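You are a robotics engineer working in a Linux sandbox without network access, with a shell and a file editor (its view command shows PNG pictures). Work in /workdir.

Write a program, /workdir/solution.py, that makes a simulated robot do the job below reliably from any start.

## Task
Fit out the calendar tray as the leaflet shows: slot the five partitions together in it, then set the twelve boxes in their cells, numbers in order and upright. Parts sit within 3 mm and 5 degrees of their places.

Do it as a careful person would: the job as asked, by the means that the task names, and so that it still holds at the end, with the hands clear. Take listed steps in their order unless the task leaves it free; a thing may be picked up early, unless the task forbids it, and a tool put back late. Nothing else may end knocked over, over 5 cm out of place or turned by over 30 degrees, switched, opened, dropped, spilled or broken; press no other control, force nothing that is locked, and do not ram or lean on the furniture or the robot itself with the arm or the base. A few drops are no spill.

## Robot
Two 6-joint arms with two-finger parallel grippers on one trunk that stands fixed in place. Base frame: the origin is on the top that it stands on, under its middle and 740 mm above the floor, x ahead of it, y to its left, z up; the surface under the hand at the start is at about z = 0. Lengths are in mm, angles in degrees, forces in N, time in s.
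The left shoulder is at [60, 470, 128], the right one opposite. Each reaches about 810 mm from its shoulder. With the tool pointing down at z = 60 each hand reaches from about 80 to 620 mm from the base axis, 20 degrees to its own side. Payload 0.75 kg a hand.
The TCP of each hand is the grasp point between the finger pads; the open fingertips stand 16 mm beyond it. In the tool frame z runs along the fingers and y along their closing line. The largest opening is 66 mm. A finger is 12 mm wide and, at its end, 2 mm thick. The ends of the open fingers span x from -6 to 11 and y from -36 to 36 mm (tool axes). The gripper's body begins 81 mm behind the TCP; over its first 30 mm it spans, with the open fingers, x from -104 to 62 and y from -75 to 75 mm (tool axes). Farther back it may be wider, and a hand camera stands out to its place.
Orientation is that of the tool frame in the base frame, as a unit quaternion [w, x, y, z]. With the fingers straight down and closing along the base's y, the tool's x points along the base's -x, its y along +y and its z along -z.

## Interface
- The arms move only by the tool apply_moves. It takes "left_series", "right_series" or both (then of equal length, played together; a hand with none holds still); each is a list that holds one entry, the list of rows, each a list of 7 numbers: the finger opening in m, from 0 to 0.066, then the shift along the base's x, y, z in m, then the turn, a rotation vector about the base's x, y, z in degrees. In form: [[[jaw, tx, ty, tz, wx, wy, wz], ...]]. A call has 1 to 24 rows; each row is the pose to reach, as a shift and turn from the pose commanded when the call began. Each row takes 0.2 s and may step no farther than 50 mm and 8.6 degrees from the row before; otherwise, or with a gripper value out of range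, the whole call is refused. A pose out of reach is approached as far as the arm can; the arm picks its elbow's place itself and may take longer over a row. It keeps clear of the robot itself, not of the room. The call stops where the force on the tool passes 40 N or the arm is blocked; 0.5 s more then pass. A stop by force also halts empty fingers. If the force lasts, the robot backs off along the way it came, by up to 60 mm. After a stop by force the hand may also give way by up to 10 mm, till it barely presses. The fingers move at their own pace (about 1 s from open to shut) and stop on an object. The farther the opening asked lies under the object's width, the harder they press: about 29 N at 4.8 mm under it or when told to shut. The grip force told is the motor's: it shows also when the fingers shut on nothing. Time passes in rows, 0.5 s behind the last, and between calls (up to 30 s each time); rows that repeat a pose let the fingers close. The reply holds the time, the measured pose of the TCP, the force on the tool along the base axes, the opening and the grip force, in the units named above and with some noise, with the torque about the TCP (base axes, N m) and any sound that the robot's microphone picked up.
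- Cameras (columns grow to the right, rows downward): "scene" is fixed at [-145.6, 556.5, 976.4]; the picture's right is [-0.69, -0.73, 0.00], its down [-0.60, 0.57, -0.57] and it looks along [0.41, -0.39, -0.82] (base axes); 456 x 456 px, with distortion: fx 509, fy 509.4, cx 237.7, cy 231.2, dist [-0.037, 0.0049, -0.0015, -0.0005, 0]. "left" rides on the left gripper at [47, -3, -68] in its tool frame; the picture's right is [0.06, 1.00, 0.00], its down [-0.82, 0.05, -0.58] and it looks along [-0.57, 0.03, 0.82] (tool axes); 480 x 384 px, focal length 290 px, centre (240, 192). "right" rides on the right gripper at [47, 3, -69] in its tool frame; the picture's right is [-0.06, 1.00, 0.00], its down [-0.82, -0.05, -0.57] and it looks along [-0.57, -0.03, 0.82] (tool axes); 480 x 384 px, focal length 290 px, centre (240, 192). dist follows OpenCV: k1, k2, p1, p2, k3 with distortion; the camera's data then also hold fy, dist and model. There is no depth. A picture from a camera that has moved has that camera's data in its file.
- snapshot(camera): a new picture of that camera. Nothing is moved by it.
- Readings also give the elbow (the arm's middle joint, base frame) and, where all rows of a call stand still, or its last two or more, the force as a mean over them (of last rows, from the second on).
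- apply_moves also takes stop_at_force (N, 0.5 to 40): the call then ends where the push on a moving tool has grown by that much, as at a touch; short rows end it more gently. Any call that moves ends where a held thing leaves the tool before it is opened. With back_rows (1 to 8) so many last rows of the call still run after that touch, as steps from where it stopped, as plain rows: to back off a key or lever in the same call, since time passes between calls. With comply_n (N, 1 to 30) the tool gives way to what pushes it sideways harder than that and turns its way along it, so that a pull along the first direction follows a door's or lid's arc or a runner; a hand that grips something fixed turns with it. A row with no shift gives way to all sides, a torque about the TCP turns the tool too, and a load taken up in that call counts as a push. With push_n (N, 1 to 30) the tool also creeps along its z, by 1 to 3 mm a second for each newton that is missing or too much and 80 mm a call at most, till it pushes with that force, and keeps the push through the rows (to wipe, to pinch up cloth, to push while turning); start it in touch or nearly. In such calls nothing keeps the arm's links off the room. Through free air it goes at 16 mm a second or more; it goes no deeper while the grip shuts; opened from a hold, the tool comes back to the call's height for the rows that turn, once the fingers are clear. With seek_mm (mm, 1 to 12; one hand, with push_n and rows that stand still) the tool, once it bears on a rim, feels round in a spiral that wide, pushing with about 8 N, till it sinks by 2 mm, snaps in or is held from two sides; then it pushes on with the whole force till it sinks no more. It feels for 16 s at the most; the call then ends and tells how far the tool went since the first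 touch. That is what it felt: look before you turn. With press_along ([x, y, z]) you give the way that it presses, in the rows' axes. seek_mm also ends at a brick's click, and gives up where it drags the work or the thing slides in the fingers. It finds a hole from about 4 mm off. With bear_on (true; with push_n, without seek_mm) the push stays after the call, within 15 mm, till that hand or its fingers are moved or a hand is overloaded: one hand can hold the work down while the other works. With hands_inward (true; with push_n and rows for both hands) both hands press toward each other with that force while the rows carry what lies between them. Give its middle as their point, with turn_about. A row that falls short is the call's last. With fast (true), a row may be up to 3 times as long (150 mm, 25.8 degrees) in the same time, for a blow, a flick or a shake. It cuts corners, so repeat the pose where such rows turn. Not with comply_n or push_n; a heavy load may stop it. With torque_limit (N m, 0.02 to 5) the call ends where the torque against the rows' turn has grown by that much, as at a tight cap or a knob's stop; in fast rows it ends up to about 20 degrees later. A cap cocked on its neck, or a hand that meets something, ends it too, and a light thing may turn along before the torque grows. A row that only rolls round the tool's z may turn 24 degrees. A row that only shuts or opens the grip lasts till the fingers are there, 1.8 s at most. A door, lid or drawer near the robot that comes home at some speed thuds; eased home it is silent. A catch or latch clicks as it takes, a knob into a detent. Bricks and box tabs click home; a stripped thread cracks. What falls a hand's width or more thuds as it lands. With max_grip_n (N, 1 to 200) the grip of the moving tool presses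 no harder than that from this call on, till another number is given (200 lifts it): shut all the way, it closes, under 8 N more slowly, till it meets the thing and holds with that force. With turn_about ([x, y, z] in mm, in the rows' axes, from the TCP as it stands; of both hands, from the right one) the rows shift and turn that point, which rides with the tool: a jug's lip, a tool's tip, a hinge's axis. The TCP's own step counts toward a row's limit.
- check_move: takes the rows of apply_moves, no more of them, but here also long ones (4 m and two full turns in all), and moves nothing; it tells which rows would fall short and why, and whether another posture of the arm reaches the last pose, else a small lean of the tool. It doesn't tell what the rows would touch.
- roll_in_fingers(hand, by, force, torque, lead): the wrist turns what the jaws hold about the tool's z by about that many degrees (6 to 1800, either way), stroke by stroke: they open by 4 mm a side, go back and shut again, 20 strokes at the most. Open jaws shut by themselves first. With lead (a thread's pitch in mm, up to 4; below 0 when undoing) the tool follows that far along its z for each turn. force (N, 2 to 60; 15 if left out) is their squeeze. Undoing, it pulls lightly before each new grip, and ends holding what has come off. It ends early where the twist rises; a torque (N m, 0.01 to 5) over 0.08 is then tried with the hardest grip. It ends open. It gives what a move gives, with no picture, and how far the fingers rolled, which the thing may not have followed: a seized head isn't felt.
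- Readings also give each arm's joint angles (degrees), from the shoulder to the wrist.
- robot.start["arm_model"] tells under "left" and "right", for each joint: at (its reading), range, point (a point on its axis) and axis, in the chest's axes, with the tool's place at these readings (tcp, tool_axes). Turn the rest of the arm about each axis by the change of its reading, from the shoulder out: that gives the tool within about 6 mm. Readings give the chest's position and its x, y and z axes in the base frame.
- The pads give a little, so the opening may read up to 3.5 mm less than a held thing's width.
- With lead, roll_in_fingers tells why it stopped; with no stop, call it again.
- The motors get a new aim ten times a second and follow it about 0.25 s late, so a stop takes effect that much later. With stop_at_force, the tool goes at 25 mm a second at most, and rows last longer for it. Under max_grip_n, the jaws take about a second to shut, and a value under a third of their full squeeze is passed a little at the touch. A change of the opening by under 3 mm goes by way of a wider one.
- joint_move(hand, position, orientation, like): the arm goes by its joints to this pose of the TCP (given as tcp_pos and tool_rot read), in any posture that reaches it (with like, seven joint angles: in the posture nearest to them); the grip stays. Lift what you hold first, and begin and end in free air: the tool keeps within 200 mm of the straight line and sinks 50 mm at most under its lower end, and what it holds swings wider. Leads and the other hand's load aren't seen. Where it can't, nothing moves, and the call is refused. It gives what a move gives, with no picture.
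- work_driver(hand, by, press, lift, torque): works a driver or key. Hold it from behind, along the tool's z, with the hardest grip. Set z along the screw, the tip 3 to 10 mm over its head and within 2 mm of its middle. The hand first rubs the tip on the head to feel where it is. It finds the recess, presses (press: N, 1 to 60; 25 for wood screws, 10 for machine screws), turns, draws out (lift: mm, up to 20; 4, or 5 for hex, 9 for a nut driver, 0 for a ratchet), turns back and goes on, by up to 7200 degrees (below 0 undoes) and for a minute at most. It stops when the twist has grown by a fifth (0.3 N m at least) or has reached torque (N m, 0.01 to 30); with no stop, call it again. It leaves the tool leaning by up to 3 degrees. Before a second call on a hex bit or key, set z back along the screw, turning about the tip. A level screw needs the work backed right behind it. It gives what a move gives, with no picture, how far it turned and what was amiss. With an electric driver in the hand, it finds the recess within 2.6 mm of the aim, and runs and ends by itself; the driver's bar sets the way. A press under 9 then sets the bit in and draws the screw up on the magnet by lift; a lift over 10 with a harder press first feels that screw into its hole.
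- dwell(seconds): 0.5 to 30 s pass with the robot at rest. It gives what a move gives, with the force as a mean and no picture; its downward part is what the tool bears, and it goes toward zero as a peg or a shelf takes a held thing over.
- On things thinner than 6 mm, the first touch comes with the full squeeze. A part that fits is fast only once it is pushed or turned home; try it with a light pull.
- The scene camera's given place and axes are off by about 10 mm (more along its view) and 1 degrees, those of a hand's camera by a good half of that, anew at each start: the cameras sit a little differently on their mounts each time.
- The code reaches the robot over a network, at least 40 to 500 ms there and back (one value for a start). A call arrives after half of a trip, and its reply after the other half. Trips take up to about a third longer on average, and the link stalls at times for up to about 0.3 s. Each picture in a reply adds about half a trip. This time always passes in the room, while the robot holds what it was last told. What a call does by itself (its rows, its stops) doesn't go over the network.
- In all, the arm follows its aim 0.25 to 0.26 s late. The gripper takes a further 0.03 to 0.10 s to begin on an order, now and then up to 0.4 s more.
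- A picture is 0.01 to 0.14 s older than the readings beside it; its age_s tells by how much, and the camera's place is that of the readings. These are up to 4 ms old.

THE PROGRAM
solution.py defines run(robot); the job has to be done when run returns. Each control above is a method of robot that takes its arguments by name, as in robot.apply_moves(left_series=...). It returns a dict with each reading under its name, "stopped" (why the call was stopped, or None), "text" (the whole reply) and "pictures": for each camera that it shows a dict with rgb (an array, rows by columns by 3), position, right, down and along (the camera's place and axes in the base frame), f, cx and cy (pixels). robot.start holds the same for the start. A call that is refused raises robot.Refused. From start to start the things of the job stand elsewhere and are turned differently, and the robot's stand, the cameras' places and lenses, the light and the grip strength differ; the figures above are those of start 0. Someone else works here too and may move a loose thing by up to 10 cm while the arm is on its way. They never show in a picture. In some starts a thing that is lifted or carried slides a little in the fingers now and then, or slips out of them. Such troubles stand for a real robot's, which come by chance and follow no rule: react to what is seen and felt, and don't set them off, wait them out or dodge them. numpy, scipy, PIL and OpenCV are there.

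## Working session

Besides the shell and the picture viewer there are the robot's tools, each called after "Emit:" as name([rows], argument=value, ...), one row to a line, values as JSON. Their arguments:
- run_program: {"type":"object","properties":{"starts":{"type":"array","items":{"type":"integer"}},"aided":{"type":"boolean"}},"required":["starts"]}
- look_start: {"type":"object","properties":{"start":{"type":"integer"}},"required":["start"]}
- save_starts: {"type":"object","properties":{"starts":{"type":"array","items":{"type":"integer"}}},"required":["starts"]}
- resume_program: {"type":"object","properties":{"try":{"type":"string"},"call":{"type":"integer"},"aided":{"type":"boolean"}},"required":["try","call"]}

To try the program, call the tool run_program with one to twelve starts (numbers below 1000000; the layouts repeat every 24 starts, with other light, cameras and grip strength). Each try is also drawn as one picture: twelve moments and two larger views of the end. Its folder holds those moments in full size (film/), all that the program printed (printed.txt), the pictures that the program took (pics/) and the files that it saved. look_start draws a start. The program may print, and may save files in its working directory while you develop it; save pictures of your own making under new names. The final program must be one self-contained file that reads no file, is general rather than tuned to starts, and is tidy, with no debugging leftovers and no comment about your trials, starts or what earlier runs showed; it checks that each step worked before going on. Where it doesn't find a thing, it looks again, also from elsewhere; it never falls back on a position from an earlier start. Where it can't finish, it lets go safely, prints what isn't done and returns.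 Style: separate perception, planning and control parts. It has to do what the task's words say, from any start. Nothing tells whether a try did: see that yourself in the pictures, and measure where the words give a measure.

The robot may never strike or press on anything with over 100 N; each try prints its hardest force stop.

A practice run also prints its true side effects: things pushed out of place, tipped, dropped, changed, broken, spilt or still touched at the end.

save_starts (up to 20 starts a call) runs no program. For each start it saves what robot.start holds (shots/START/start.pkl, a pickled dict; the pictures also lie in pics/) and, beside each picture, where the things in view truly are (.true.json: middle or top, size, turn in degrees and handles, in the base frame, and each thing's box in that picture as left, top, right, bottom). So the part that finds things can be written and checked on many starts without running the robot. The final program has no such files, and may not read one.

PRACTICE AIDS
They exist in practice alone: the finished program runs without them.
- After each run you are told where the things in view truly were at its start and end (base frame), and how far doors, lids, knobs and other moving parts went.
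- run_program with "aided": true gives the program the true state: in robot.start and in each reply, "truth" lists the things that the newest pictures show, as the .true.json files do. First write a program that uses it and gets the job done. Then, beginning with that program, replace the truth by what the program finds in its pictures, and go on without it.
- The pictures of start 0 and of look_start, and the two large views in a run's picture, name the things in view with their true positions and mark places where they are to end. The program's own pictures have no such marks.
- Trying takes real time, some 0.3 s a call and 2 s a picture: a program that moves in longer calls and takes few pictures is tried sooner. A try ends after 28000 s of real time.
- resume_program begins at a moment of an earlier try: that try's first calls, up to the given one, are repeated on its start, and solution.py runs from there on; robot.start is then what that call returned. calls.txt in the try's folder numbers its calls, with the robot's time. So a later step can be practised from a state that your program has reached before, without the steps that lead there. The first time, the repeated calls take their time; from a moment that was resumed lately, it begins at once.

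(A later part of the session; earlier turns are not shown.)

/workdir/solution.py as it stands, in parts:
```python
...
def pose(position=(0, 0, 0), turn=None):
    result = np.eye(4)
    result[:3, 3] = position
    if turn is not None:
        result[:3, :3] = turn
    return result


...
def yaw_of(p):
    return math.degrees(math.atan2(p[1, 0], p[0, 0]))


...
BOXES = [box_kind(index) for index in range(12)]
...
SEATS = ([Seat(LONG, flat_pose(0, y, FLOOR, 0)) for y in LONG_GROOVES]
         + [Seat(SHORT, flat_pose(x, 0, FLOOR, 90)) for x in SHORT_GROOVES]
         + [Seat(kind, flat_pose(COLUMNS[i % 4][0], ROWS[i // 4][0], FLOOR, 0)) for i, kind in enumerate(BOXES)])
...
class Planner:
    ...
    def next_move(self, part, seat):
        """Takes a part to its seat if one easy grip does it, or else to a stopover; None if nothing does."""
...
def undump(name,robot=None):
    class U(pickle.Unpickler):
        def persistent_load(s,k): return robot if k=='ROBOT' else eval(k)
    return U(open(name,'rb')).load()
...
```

```bash
cd /workdir; cat dev/job0.py dev/job1.py dev/wrap.py dev/e8.py dev/off.py dev/t21.py dev/rd.py; cat dev/mk.sh; ls runs dev view | head -150
```

```text
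SURVEY=[(300,-190,-165,-20),(340,-170,150,-20),(220,-270,100,-20),(380,-270,70,-10),(380,-390,30,-10),(360,-510,-10,-15),(260,-350,-95,-15)]
def sided(arm,x,y,z,yaw,lean=0): return hand_pose(x,y*arm.sign,z,yaw*arm.sign,lean)
class Job:
    def __init__(s,robot):
        s.arms=[Arm(h,robot.start) for h in ('left','right')]; s.world=World(s.arms); s.driver=Driver(robot,s.world); s.planner=Planner(s.arms,s.world)
        s.world.tray.pose=pose((0,0,-100))
    def go(s,goals):
        R={a:s.planner.route(a,g) for a,g in goals.items()}
        assert all(R.values()),goals
        return s.driver.travel(R)
    def survey(s):
        shots=[]
        s.go({a:sided(a,320,-250,280,0) for a in s.arms})
        for x,y,yaw,lean in SURVEY:
            s.go({a:sided(a,x,y,280,yaw,lean) for a in s.arms})
            shots+=[(a,a.joints,s.driver.snapshot(a)) for a in s.arms]
        s.go({a:sided(a,250,-350,240,0) for a in s.arms})
        for a in s.arms:
            P=[p for b,_,p in shots if b is a]; ag,a.mount=locate_camera(P,a.mount); a.tint=table_tint(P); say('mount',ag,a.mount[:3,3])
        V=[]
        for a,q,p in shots:
            v=s.world.view(a,p); v.joints=q; V.append(v)
        s.world.refresh(V); say('tray',s.world.find_tray(V),s.world.tray.pose[:3,3])
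        for a in s.arms:
            for p in [(220,-60,190,40,0),(320,-90,150,90,5),(390,-90,170,130,0),(290,-20,120,0,0)]:
                s.go({a:sided(a,*p)}); say(s.world.calibrate(s.driver.look(a)))
            s.go({a:sided(a,250,-350,240,0)})
        s.world.calibration.anchor(); s.world.refresh(V); s.world.find_leaflet(V)
        s.world.parts=find_parts(V,[],s.world.tray)
        for p in s.world.parts: say(p.kind.name,p.pose[:3,3],round(yaw_of(p.pose)),round(p.agreement,2))
def show(name,views,fit=None,bodies=()):
    sheet(name+'.png',[draw(v,fit.samples if fit else (),bodies,scale=2) for v in views],len(views))
_play=Driver._play
def play(s,paths,**kw):
    r=_play(s,paths,**kw)
    for a in paths: say(f'   [{s.robot.n}] {a.side[0]} at',a.read[:3,3],'miss',difference(a.meant,a.read),'F',np.round(s.robot.last[a.side+'_force']).astype(int),a.opening)
    return r
Driver._play=play
def pick(j,move,part):
    w,d,pl=j.world,j.driver,j.planner; arm=move.arm
    others=[b for b in w.bodies() if b is not part]; arm.jaw=66
    if not part.is_box:
        opts=[(yaw_of(part.pose)+b,sl,230) for sl in (55,65) for b in (90,-90,60,-60,120,-120)]
        j.go({arm:next(pl.viewpoint(arm,part.middle,opts))}); v=d.look(arm); p0=part.pose
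        if part.seat is None: part.pose=identify(v,[Part(part.kind,part.pose@pose((x,0,0))) for x in (0,-15,15,-30,30)],others).pose
        fit_part(v,part,others,2); say('side look',step_between(p0,part.pose),part.agreement); show(f'{d.robot.n}side',[v],None,[part])
    j.go({arm:pl.aloft(arm,part.pose@move.grip)}); v=d.look(arm); p0=part.pose
    fit_part(v,part,others,3); say('hover look',step_between(p0,part.pose),part.agreement); show(f'{d.robot.n}hover',[v],None,[part])
    assert part.agreement>.5
    arm.jaw=open_for(part.kind)
    goal=part.pose@move.grip
    d.home_in(arm,goal,(28,18,6)); d.glide(arm,[goal])
    d.set_jaw(arm,0)
    arm.load=part; arm.grip=inverse(part.pose)@w.hand(arm); part.seat=None
    d.glide(arm,[raised(goal,10)]); d.glide(arm,[raised(goal,36)],pace=6)
def sight(j,arm,other,target,leeway=3):
    w,d=j.world,j.driver; part=arm.load
    V=[d.look(a) for a in (arm,other) if a]; g0=arm.grip
    f=w.follow(arm,V,leeway)
    say('follow',np.array([f.agreement(b,v) for v in V for b in (part,w.tray)]).ravel(),*[step_between(w.hand(a),v.carrier.pose) for a,v in zip((arm,other),V)])
    for v in V: w.calibration.learn(v,f)
    arm.grip=inverse(part.pose)@w.hand(arm); say(' grip change',step_between(inverse(g0),inverse(arm.grip)),'vs target',step_between(target,part.pose),'sd',np.sqrt(np.diag(f.spread_of(part))))
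    show(f'{d.robot.n}follow',V,f)
def place(j,move):
    w,d,pl=j.world,j.driver,j.planner; arm=move.arm; part=arm.load; other=None
    path=entry_path(part.kind,move.target,arm.kinematics.shoulder)
    hover=pl.aloft(arm,path[0]@arm.grip); j.go({arm:hover})
    if not part.is_box:
        other=[a for a in j.arms if a is not arm][0]; mid=apply(move.target,(0,0,45)); other.jaw=66
        opts=[(yaw_of(move.target)+b,sl,ds) for ds in (240,280,320) for sl in (45,35) for b in (60,-60,120,-120,45,-45,135,-135,30,-30,150,-150)]
        j.go({other:next(pl.viewpoint(other,mid,opts,[hover,path[0]@arm.grip,move.target@arm.grip]))})
    d.home_in(arm,path[0]@arm.grip,(12,))
    sight(j,arm,other,raised(path[0],12))
    d.home_in(arm,path[0]@arm.grip,(5,0))
    say('entry',step_between(path[0],w.hand(arm)@inverse(arm.grip)))
    for p in path[1:]:
        d.glide(arm,[p@arm.grip],pace=2); say(' at',step_between(move.target,w.hand(arm)@inverse(arm.grip)))
    d.glide(arm,[raised(move.target,-3)@arm.grip]); say('down',step_between(move.target,w.hand(arm)@inverse(arm.grip)))
    sight(j,arm,other,move.target,1)
    d.set_jaw(arm,open_for(part.kind)); arm.load=None; part.seat=move.seat; part.pose=move.target
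    d.glide(arm,[raised(d.meant(arm),12)]); d.glide(arm,[raised(d.meant(arm),25)],pace=6); arm.jaw=66
    if other: j.go({other:sided(other,250,-350,240,0)})
def fill(j,seat):
    w,pl=j.world,j.planner
    part=[p for p in w.parts if p.kind is seat.kind and p.seat is None][0]
    while part.seat is not seat:
        move=pl.next_move(part,seat); say('==',part.kind.name,move.arm.side,'direct' if move.seat is seat else 'stopover',move.grip[:3,3],round(180-tilt_of(move.grip)))
        other=[a for a in j.arms if a is not move.arm][0]; park=sided(other,250,-350,240,0)
        if np.linalg.norm(w.hand(other)[:3,3]-park[:3,3])>30: j.go({other:park})
        pick(j,move,part); place(j,move)


# ---------------- dev wrapper ----------------
import pickle,time,sys,os,io,traceback
np.set_printoptions(linewidth=200,suppress=True,precision=2)
LOG=open('dev.txt','w') if not globals().get('OFFLINE') else sys.stdout
def say(*a): print(*a,file=LOG,flush=True)
def _ids():
    G=globals(); d={id(v):k for k,v in G.items() if isinstance(v,type) and v.__module__==Frame.__module__}
    for k in ('LONG','SHORT','TRAY','LEAFLET'): d[id(G[k])]=k
    for k in ('BOXES','SEATS'):
        for i,v in enumerate(G[k]): d[id(v)]=f'{k}[{i}]'
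    return d
def dump(obj,name):
    ids=_ids()
    class P(pickle.Pickler):
        def persistent_id(s,o): return 'ROBOT' if isinstance(o,Spy) else ids.get(id(o))
    with open(name,'wb') as f: P(f).dump(obj)
def undump(name,robot=None):
    class U(pickle.Unpickler):
        def persistent_load(s,k): return robot if k=='ROBOT' else eval(k)
    return U(open(name,'rb')).load()
class Spy:
    def __init__(s,robot,n=0): s.r=robot; s.start=robot.start; s.Refused=robot.Refused; s.log=[('start',{},robot.start)]; s.n=n; s.truth={}; s.last=robot.start
    def __getattr__(s,name):
        def call(**kw):
            s.n+=1; rep=getattr(s.r,name)(**kw); s.log.append((name,kw,rep))
            if 'time_s' in rep: s.last=rep
            if rep.get('truth'): s.truth=rep['truth']
            if rep.get('stopped'): say(f'   [{s.n}] STOPPED',rep['stopped'])
            t=rep.get('text','')
            for l in t.split('\n'):
                if l and not l.startswith(('time_s','left_','right_','chest','truth','left joints','right joints')) and name!='snapshot': say(f'   [{s.n}] text:',l[:200])
            return rep
        return call
    def save(s): pickle.dump(s.log,open('log.pkl','wb'))
def draw(view, samples=(), bodies=(), scale=2, rot=True):
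    im=cv2.resize(view.rgb[:,:,::-1],None,fx=scale,fy=scale,interpolation=cv2.INTER_CUBIC)
    cov=cv2.resize(view.covered,None,fx=scale,fy=scale,interpolation=cv2.INTER_NEAREST)>0
    im[cov]=im[cov]//2+np.array([60,0,60],np.uint8)
    P=lambda p:tuple(np.clip(np.rint(((np.asarray(p)+.5)*scale-.5)*16),-1e6,1e6).astype(int).tolist())
    for b in bodies:
        for s in b.shape:
            px,d=view.project(apply(b.pose,s.edges))
            for e,dd in zip(px,d):
                if dd.min()>10: cv2.line(im,P(e[0]),P(e[1]),(255,255,0),1,cv2.LINE_AA,4)
    for s in samples:
        if s.view is not view: continue
        px=view.project(apply(s.body.pose,s.points))[0]
        for p,m,c in zip(px,s.matched(),s.crease):
            cv2.circle(im,P(p),20,((255,255,0) if c else (0,255,0)) if m else ((255,0,255) if c else (0,0,255)),-1,cv2.LINE_AA,4)
    return np.ascontiguousarray(im[::-1,::-1]) if rot and im.shape[0]!=im.shape[1] else im
def sheet(name,ims,cols):
    ims=list(ims); h=max(i.shape[0] for i in ims); w=max(i.shape[1] for i in ims)
    ims=[cv2.copyMakeBorder(i,0,h-i.shape[0],0,w-i.shape[1],0) for i in ims]
    while len(ims)%cols: ims.append(np.zeros_like(ims[0]))
    cv2.imwrite(name,np.vstack([np.hstack(ims[i:i+cols]) for i in range(0,len(ims),cols)]))
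def label(im,t,y=20):
    cv2.putText(im,t,(5,y),0,.6,(0,0,0),4);cv2.putText(im,t,(5,y),0,.6,(0,255,255),1);return im
def run(robot):
    r=Spy(robot); r.n,j=undump('/workdir/runs/013_start0/ck1.pkl',r)
    try:
        for k in (2,3,4,5,6,7,8):
            fill(j,SEATS[k]); dump((r.n,j),f'ck{k}.pkl'); print(k,'calls',r.n)
    finally: r.save()
# offline replay: exec(open('dev/off.py').read()); load(run) defines the run's own code or the current one
import pickle,os,sys,glob
os.chdir('/workdir'); OFFLINE=True
class Done(Exception): pass
class Fake:
    class Refused(Exception): pass
    def __init__(s,run,first=1):
        s.L=pickle.load(open(f'/workdir/runs/{run}/log.pkl','rb')); s.i=first; s.start=s.L[first-1][2]
    def __getattr__(s,name):
        def call(**kw):
            if s.i>=len(s.L): raise Done
            n,k,rep=s.L[s.i]; s.i+=1
            assert n==name,(s.i,n,name); return rep
        return call
exec(open('/workdir/dev/off.py').read())
exec(open('solution.py').read())
os.chdir('/tmp'); say=lambda *a:0
r=Spy(Fake('014_start0',243-107+1)); r.n,j=undump('/workdir/runs/014_start0/ck4.pkl',r)
_f=fit_part; calls=[]
def fit_part(v,p,o,l): calls.append((v,p,p.pose,o)); return _f(v,p,o,l)
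try: fill(j,SEATS[5])
except AssertionError: pass
v,p,p0,o=calls[-1]; ims=[]
for reach in (4,17):
    p.pose=p0; f=Fit([(v,p,[p,*o])],[Prior(p,p.pose,spread(3,3,2,.5,.5,3))]).run(reach); print(reach,step_between(p0,p.pose),f.agreement(p)); ims.append(draw(v,f.samples,scale=3)[600:,400:1000])
p.pose=p0; f=Fit([(v,p,[p,*o])],[Prior(p,p.pose,spread(3,3,2,.5,.5,3))]); f._measure(17,7); s=f.samples[0]
print(np.c_[s.edge,s.sides,s.found.round(1),s.quality.round(2)][::3])
sheet('/workdir/view/a.png',ims,2)
exec(open('/workdir/dev/lib.py').read())
run,side=sys.argv[1:3]; a,b=(map(int,sys.argv[3:5]) if len(sys.argv)>3 else (0,9999))
L=pickle.load(open(f'runs/{run}/log.pkl','rb'))
st=pickle.load(open('shots/0/start.pkl','rb')); K=Kinematics(st['arm_model'][side],st['chest position'])
prev=None
for i,(name,kw,r) in enumerate(L):
    if name=='snapshot':
        if a<=i<=b: print(i,'snap',kw['camera'],[(t['centre'],t['yaw']) for t in r.get('truth',[]) if 'long' in t['name']] if len(sys.argv)>5 else '')
        continue
    H=tcp(r,side); ser=kw.get(side+'_series')
    if a<=i<=b and ser: print(i,len(ser[0]),'cmd',np.array(ser[0][-1][1:])*[1e3,1e3,1e3,1,1,1],'got',difference(prev,H),'q',K.solve(H),'F',np.round(r[side+'_force']).astype(int),r[side+'_opening'])
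    prev=H
#!/bin/bash
cd /workdir; cat src/*.py dev/wrap.py "$@" > solution.py; python -m pyflakes solution.py 2>/dev/null; python -c "import ast;ast.parse(open('solution.py').read())"
dev:
ba.py
base.py
crop.py
ctl0.py
e1.py
e2.py
e3.py
e4.py
e5.py
e6.py
e7.py
e8.py
job0.py
job1.py
kin.py
lib.py
mk.sh
mont.py
montage.py
mounts.pkl
off.py
plot.py
rd.py
scatter.py
shapes0.py
t1.py
t10.py
t11.py
t12.py
t13.py
t14.py
t15.py
t16.py
t17.py
t18.py
t19.py
t2.py
t20.py
t21.py
t3.py
t4.py
t5.py
t6.py
t7.py
t8.py
t9.py
tab.py
truecam.pkl
truth.json
viz.py
wrap.py

runs:
002_start1
004_start0
005_start0
006_start1
007_start15
007_start17
007_start19
007_start2
007_start5
007_start8
008_start0
008_start2
009_start0
010_start0
010_start33
010_start7
011_start0
012_start0
013_start0
013_start2
014_start0

view:
a.png
b.png
c.png
lay0.png
lay1.png
scenes0.png
scenes1.png
scenes2.png
scenes3.png
```

```bash
cd /workdir; ls runs/014_start0 runs/014_start0/film; cat runs/014_start0/dev.txt | tail -70 | cut -c1-230; ls start0 start0/pics
```

```text
runs/014_start0:
111side.png
115hover.png
129follow.png
138follow.png
147side.png
149hover.png
162follow.png
171follow.png
179side.png
181hover.png
196follow.png
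205follow.png
213side.png
215hover.png
229follow.png
238follow.png
245hover.png
256follow.png
264follow.png
270hover.png
calls.txt
ck2.pkl
ck3.pkl
ck4.pkl
dev.txt
film
film.png
log.pkl
pics
printed.txt
solution.py

runs/014_start0/film:
00_0s.png
01_28s.png
02_56s.png
03_82s.png
04_111s.png
05_140s.png
06_181s.png
07_227s.png
08_284s.png
09_354s.png
10_443s.png
11_554s.png
side look [-0.53 -1.38 -1.19 -0.37  0.18 -0.21] 0.8878209488656775
   [214] r at [ 438.8 -226.5   99.4] miss [ 0.82 -0.4   0.25  0.28  0.1  -0.09] F [-7 -3 -2] 66.0
hover look [ 0.23  0.27 -0.06 -0.   -0.    0.05] 1.0
   [216] r at [ 438.1 -227.1   67.4] miss [ 0.59 -1.5   0.21  0.15  0.17 -0.55] F [ 0 -1  3] 18.3
   [217] r at [ 437.3 -225.5   56.4] miss [-0.15  0.01 -0.79  0.23  0.07  0.06] F [1 0 2] 18.3
   [218] r at [ 435.9 -226.1   45.4] miss [-1.48 -0.71  0.23  0.21  0.06  0.03] F [0 0 3] 18.3
   [219] r at [ 436.9 -226.6   38.1] miss [-0.44 -1.26 -1.07 -0.37  0.09  0.34] F [2 0 3] 18.3
   [220] r at [ 437.  -227.    36.9] miss [-0.34 -1.66 -2.27 -0.52 -0.07  0.18] F [ 0 -1  6] 1.8
   [221] r at [ 438.  -224.8   48.9] miss [ 0.6   0.63 -0.28 -0.17 -0.21  0.28] F [ 0 -1 -4] 1.8
   [222] r at [ 438.8 -223.9   76. ] miss [ 1.24  1.78  0.8  -0.06 -0.11  0.43] F [ 0  1 -3] 1.8
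   [224] r at [320.7   8.  121.1] miss [ 0.61 -1.82 -1.38 -0.31 -0.67  0.24] F [ -5 -10  -3] 1.8
   [226] l at [402.7 140.5 192.6] miss [ 0.49 -1.05  0.03  0.34 -0.18  0.41] F [-7  5 -1] 66.0
   [227] r at [318.9  11.7  98.8] miss [-1.19  1.75  0.05  0.02 -0.32  0.3 ] F [0 1 3] 1.8
follow [  0.96 102.94   0.99  81.     0.83  72.19   0.92 191.03] [ 0.59  0.28  0.32 -0.08 -0.11 -0.05] [-0.02  0.66 -0.26 -0.08 -0.03 -0.05]
 grip change [-0.41  0.44  0.14 -0.06 -0.1   0.07] vs target [-0.97  2.24  0.11  0.   -0.55  0.4 ] sd [0.22 0.09 0.17 0.14 0.16 0.05]
   [230] r at [319.4  11.3  90.2] miss [-1.06  1.42 -1.25  0.    0.08 -0.06] F [0 2 2] 1.8
   [231] r at [321.    9.7  85.4] miss [ 0.54 -0.2  -1.05 -0.21  0.08 -0.21] F [1 3 2] 1.8
entry [ 0.41 -0.35 -1.11 -0.23  0.08 -0.19]
   [232] r at [321.   10.4  81. ] miss [ 0.55  0.46  0.55 -0.23  0.2  -0.12] F [-1 -2  1] 1.8
 at [ 1.41  0.34 38.11 -0.23 -4.23 -0.1 ]
   [233] r at [319.7  10.2  81. ] miss [ 2.92  0.24  4.54  0.47 -0.36 -0.07] F [ 6 10  1] 1.8
 at [ 0.4   0.5  38.2   0.46 -4.8  -0.09]
   [234] r at [321.8  10.7  76.4] miss [ 2.45  0.82  7.66  0.53 -0.71  0.24] F [ -6 -11   5] 1.8
 at [ 0.36  1.16 33.33  0.53 -0.72  0.25]
   [235] r at [320.9  10.4  71.4] miss [ 0.32  0.49  8.66  0.63 -0.37  0.34] F [-2 -2  9] 1.8
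 at [-0.72  0.91 28.32  0.63 -0.38  0.34]
   [236] r at [321.    9.7  63.1] miss [-0.77 -0.33 22.98  1.32 -0.59  0.31] F [-6 -8 25] 1.9
down [-0.47  0.54 20.1   1.32 -0.61  0.33]
follow [  0.76  94.26   0.92 150.82   0.48  52.33   0.91 195.52] [-0.8   0.34  0.28  0.08 -0.03 -0.03] [-0.13 -0.05  0.19 -0.03 -0.09 -0.06]
 grip change [ 0.94 -0.93 -0.34 -1.74 -3.29  0.11] vs target [-0.26 -0.   19.94 -0.11 -4.05  0.39] sd [0.24 0.07 0.25 0.14 0.24 0.06]
   [239] r at [321.7   8.   39.1] miss [-0.07 -2.03 -1.02 -0.3   0.4   0.23] F [-2 -3  1] 18.1
   [240] r at [324.1  11.6  56.8] miss [ 2.31  1.64  4.68  0.52 -0.04  0.19] F [ 1  2 -3] 18.1
   [241] r at [323.5  10.3  82.3] miss [ 1.67  0.47  5.16  0.41 -0.15  0.26] F [ 1  0 -4] 18.1
   [243] l at [248.3 349.8 242. ] miss [-0.13  0.04 -0.99 -0.23  0.55 -0.47] F [ 5 -3  2] 66.0
== box 1 right stopover [-4.24 10.54 52.74] 10
   [244] r at [466.7 -60.6 104.4] miss [ 2.25  1.63  4.82  0.14  0.03 -0.03] F [-7 -7 -2] 65.5
hover look [ 0.42 -0.7  -0.17  0.13  0.07  0.01] 0.9962838272149777
   [246] r at [464.2 -63.3  85. ] miss [-1.09 -0.84  2.62  0.32 -0.29  0.26] F [7 9 1] 31.7
   [247] r at [464.  -63.5  67.6] miss [-1.27 -1.1  -4.77 -0.23  0.32 -0.06] F [2 2 3] 31.7
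   [248] r at [465.8 -62.8  59.1] miss [ 0.56 -0.48 -1.27 -0.12  0.33 -0.08] F [2 2 2] 31.7
   [249] r at [465.3 -63.   52.8] miss [ 0.07 -0.72 -1.57 -0.11  0.21  0.03] F [ 0 -1  2] 31.7
   [250] r at [465.8 -62.6  51.2] miss [ 0.57 -0.32 -3.17  0.02  0.12  0.04] F [1 2 6] 12.2
   [251] r at [466.  -62.2  64.6] miss [ 0.75  0.15  0.23  0.15 -0.55 -0.04] F [ 2  0 -4] 12.2
   [252] r at [466.1 -61.7  91.6] miss [ 0.79  0.82  1.22  0.26 -0.53  0.05] F [ 0  0 -4] 12.2
   [254] r at [185.6  31.5 137.8] miss [ 1.08  1.18  2.72 -0.28  0.08 -0.11] F [3 9 0] 12.2
   [255] r at [183.9  29.1  98.6] miss [-0.39 -1.36 -2.49 -0.07  0.18 -0.01] F [1 1 3] 12.2
follow [  0.92 100.78   0.98  86.17] [-0.29 -0.5  -0.09 -0.03  0.13  0.01]
 grip change [-0.41 -0.85  0.08 -0.86  0.11  0.09] vs target [ 0.27  1.51 -1.88 -0.79 -0.07  0.04] sd [0.16 0.36 0.34 0.67 0.2  0.15]
   [257] r at [184.7  31.4  93.6] miss [-0.05  0.59 -0.21  0.11 -0.16  0.07] F [-3 -8 -1] 12.2
   [258] r at [184.1  30.1  88.3] miss [-0.61 -0.73 -0.51 -0.17  0.33  0.12] F [-1  2  3] 12.2
entry [ 0.32  1.24 -0.5   0.31 -0.21  0.08]
   [259] r at [184.9  30.5  82. ] miss [ 0.24 -0.35 -0.81 -0.01  0.38  0.2 ] F [0 2 2] 12.2
 at [ 1.79 -1.53 32.59 -4.05 -4.56  0.18]
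   [260] r at [185.7  24.5  80.4] miss [-0.74  0.46 -0.41  0.12 -0.2   0.12] F [3 9 0] 12.2
 at [-2.33  2.95 31.02 -4.44 -4.13  0.12]
   [261] r at [187.   29.3  76.1] miss [ 1.46  0.16 -0.94  0.29 -0.28 -0.13] F [-2 -7 -1] 12.2
 at [-4.32  1.79 25.14 -0.39  0.1  -0.14]
   [262] r at [186.   32.3  72.1] miss [ 1.03  1.09  1.06  0.08 -0.19 -0.13] F [-3 -8 -1] 12.2
 at [-1.97 -0.1  21.08 -0.16  0.12 -0.12]
   [263] r at [185.7  33.1  51.3] miss [ 1.4  -0.25  3.27  0.45 -0.26  0.15] F [ 0 -1  7] 12.2
down [-1.32 -0.94  0.38 -0.53  0.01  0.15]
follow [  0.9  109.25   1.    18.87] [ 0.16 -0.76 -0.03 -0.01 -0.01  0.04]
 grip change [ 0.03  0.11  0.1   0.16  0.08 -0.14] vs target [-0.73 -0.57  0.51 -0.37  0.16  0.  ] sd [0.32 0.33 0.39 0.47 0.26 0.16]
   [265] r at [184.3  33.1  50.4] miss [-0.   -0.25  2.37  0.36 -0.23  0.31] F [-1 -2  6] 32.2
   [266] r at [184.8  33.8  62.4] miss [ 0.43  0.5   2.37  0.59 -0.18 -0.03] F [ 0 -1 -3] 32.5
   [267] r at [185.   34.9  86.5] miss [ 0.5   1.71  1.46  0.5  -0.1   0.  ] F [ 0  0 -5] 32.5
== box 1 left direct [-3.72  9.66 52.9 ] 5
   [268] r at [ 248.5 -353.7  244.4] miss [-0.42  0.13  3.08 -0.06 -0.27 -0.02] F [3 3 3] 65.9
   [269] l at [183.5  38.9 102.9] miss [0.89 2.42 1.75 0.28 0.09 0.11] F [-2  8 -2] 66.0
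hover look [-1.5  -4.    0.78  0.08  0.28  0.48] 0.3817262018303388
start0:
pics

start0/pics:
000_left.json
000_left.png
000_right.json
000_right.png
000_scene.json
000_scene.png
```

View /workdir/start0/pics/000_scene.png

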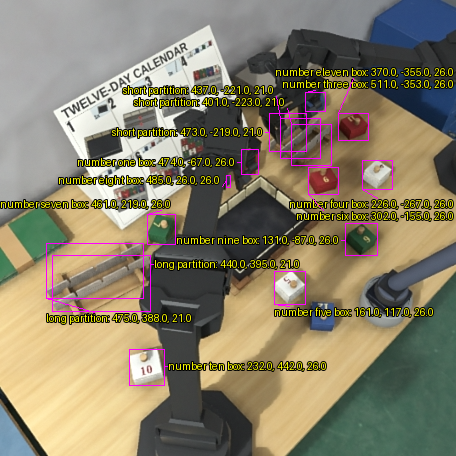

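```bash
cd /workdir; cat > dev/t22.py <<'E'
exec(open('/workdir/dev/off.py').read())
exec(open('solution.py').read())
L=pickle.load(open('runs/014_start0/log.pkl','rb'))
for i,(n,k,r) in enumerate(L):
    if i+107>=244 and r.get('truth'):
        print(i+107,n,k.get('camera'),[(t['centre'],t['yaw']) for t in r['truth'] if 'number one' in t['name'] or 'tray' in t['name']])
print(L[-1][2]['truth'][0])
n,j=undump('/workdir/runs/014_start0/ck4.pkl',None)
print(j.world.tray.pose[:3,3],yaw_of(j.world.tray.pose))
p=[p for p in j.world.parts if p.kind is BOXES[0]][0]
m=j.planner.next_move(p,SEATS[5]); print(m.target[:3,3],yaw_of(m.target))
print(L[5][2]['text'])
E
python dev/t22.py
```

```text
244 apply_moves None [([474.0, -67.0, 26.0], 38.0)]
245 snapshot right [([474.0, -67.0, 26.0], 38.0)]
246 apply_moves None [([474.0, -67.0, 26.0], 38.0)]
247 apply_moves None [([474.0, -67.0, 26.0], 38.0)]
248 apply_moves None [([474.0, -67.0, 26.0], 38.0)]
249 apply_moves None [([474.0, -67.0, 26.0], 38.0)]
250 apply_moves None [([474.0, -67.0, 26.0], 38.0)]
251 apply_moves None [([474.0, -67.0, 39.0], 38.0)]
252 apply_moves None [([475.0, -66.0, 66.0], 38.0)]
253 apply_moves None [([321.0, 11.0, 109.0], -84.0)]
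254 apply_moves None [([186.0, 47.0, 114.0], 150.0)]
255 apply_moves None [([184.0, 45.0, 74.0], 150.0)]
256 snapshot right [([184.0, 45.0, 74.0], 150.0)]
257 apply_moves None [([185.0, 47.0, 69.0], 150.0)]
258 apply_moves None [([184.0, 46.0, 64.0], 150.0)]
259 apply_moves None [([185.0, 46.0, 58.0], 150.0)]
260 apply_moves None [([186.0, 40.0, 56.0], 150.0)]
261 apply_moves None [([188.0, 42.0, 50.0], 150.0)]
262 apply_moves None [([187.0, 45.0, 46.0], 150.0)]
263 apply_moves None [([186.0, 46.0, 26.0], 150.0)]
264 snapshot right [([186.0, 46.0, 25.0], 150.0)]
265 apply_moves None [([191.0, 52.0, 25.0], 150.0)]
266 apply_moves None [([191.0, 52.0, 26.0], 150.0)]
267 apply_moves None [([191.0, 52.0, 26.0], 150.0)]
268 apply_moves None [([191.0, 52.0, 26.0], 150.0)]
269 apply_moves None [([191.0, 52.0, 26.0], 150.0)]
270 snapshot left [([191.0, 52.0, 26.0], 150.0)]
{'name': 'long partition', 'centre': [349.0, 71.0, 26.0], 'size': [218.0, 3.0, 32.0], 'yaw': 90.0, 'tilt': 0, 'foot_top_z': [10.0, 42.0]}
[326.21  71.09   0.07] -89.87847303335633
[186.26  45.79   0.  ] 150.0
time_s: 226.9
left_tcp_pos: [247.8, 352.2, 244.8]
left_tool_rot: [-0.014, -0.013, 1.0, -0.003]
left_force: [2.6, -1.6, 0.8]
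left_torque: [0.01, -0.03, -0.01]
left_opening: 66.2
left_finger_force: 0.0
left_joint angles: [31.0, -25.2, 0.0, 111.4, 1.2, 94.9, 32.6]
left_elbow: [-4.0, 506.5, 426.5]
right_tcp_pos: [435.9, -223.1, 131.2]
right_tool_rot: [-0.072, -0.45, 0.889, 0.042]
right_force: [7.6, 4.1, 0.5]
right_torque: [-0.03, 0.12, 0.04]
right_opening: 66.0
right_finger_force: 0.0
right_joint angles: [30.9, 25.0, 0.0, 74.0, 5.3, 89.0, -23.2]
right_elbow: [215.5, -376.0, 375.0]
right joints allow a turn about the tool's z of: [190.0, -150.0]
chest position: [-0.1, 0.0, 128.1]
chest axes: [[1.0, 0.0, 0.0], [0.0, 1.0, 0.0], [0.0, 0.0, 1.0]]
```

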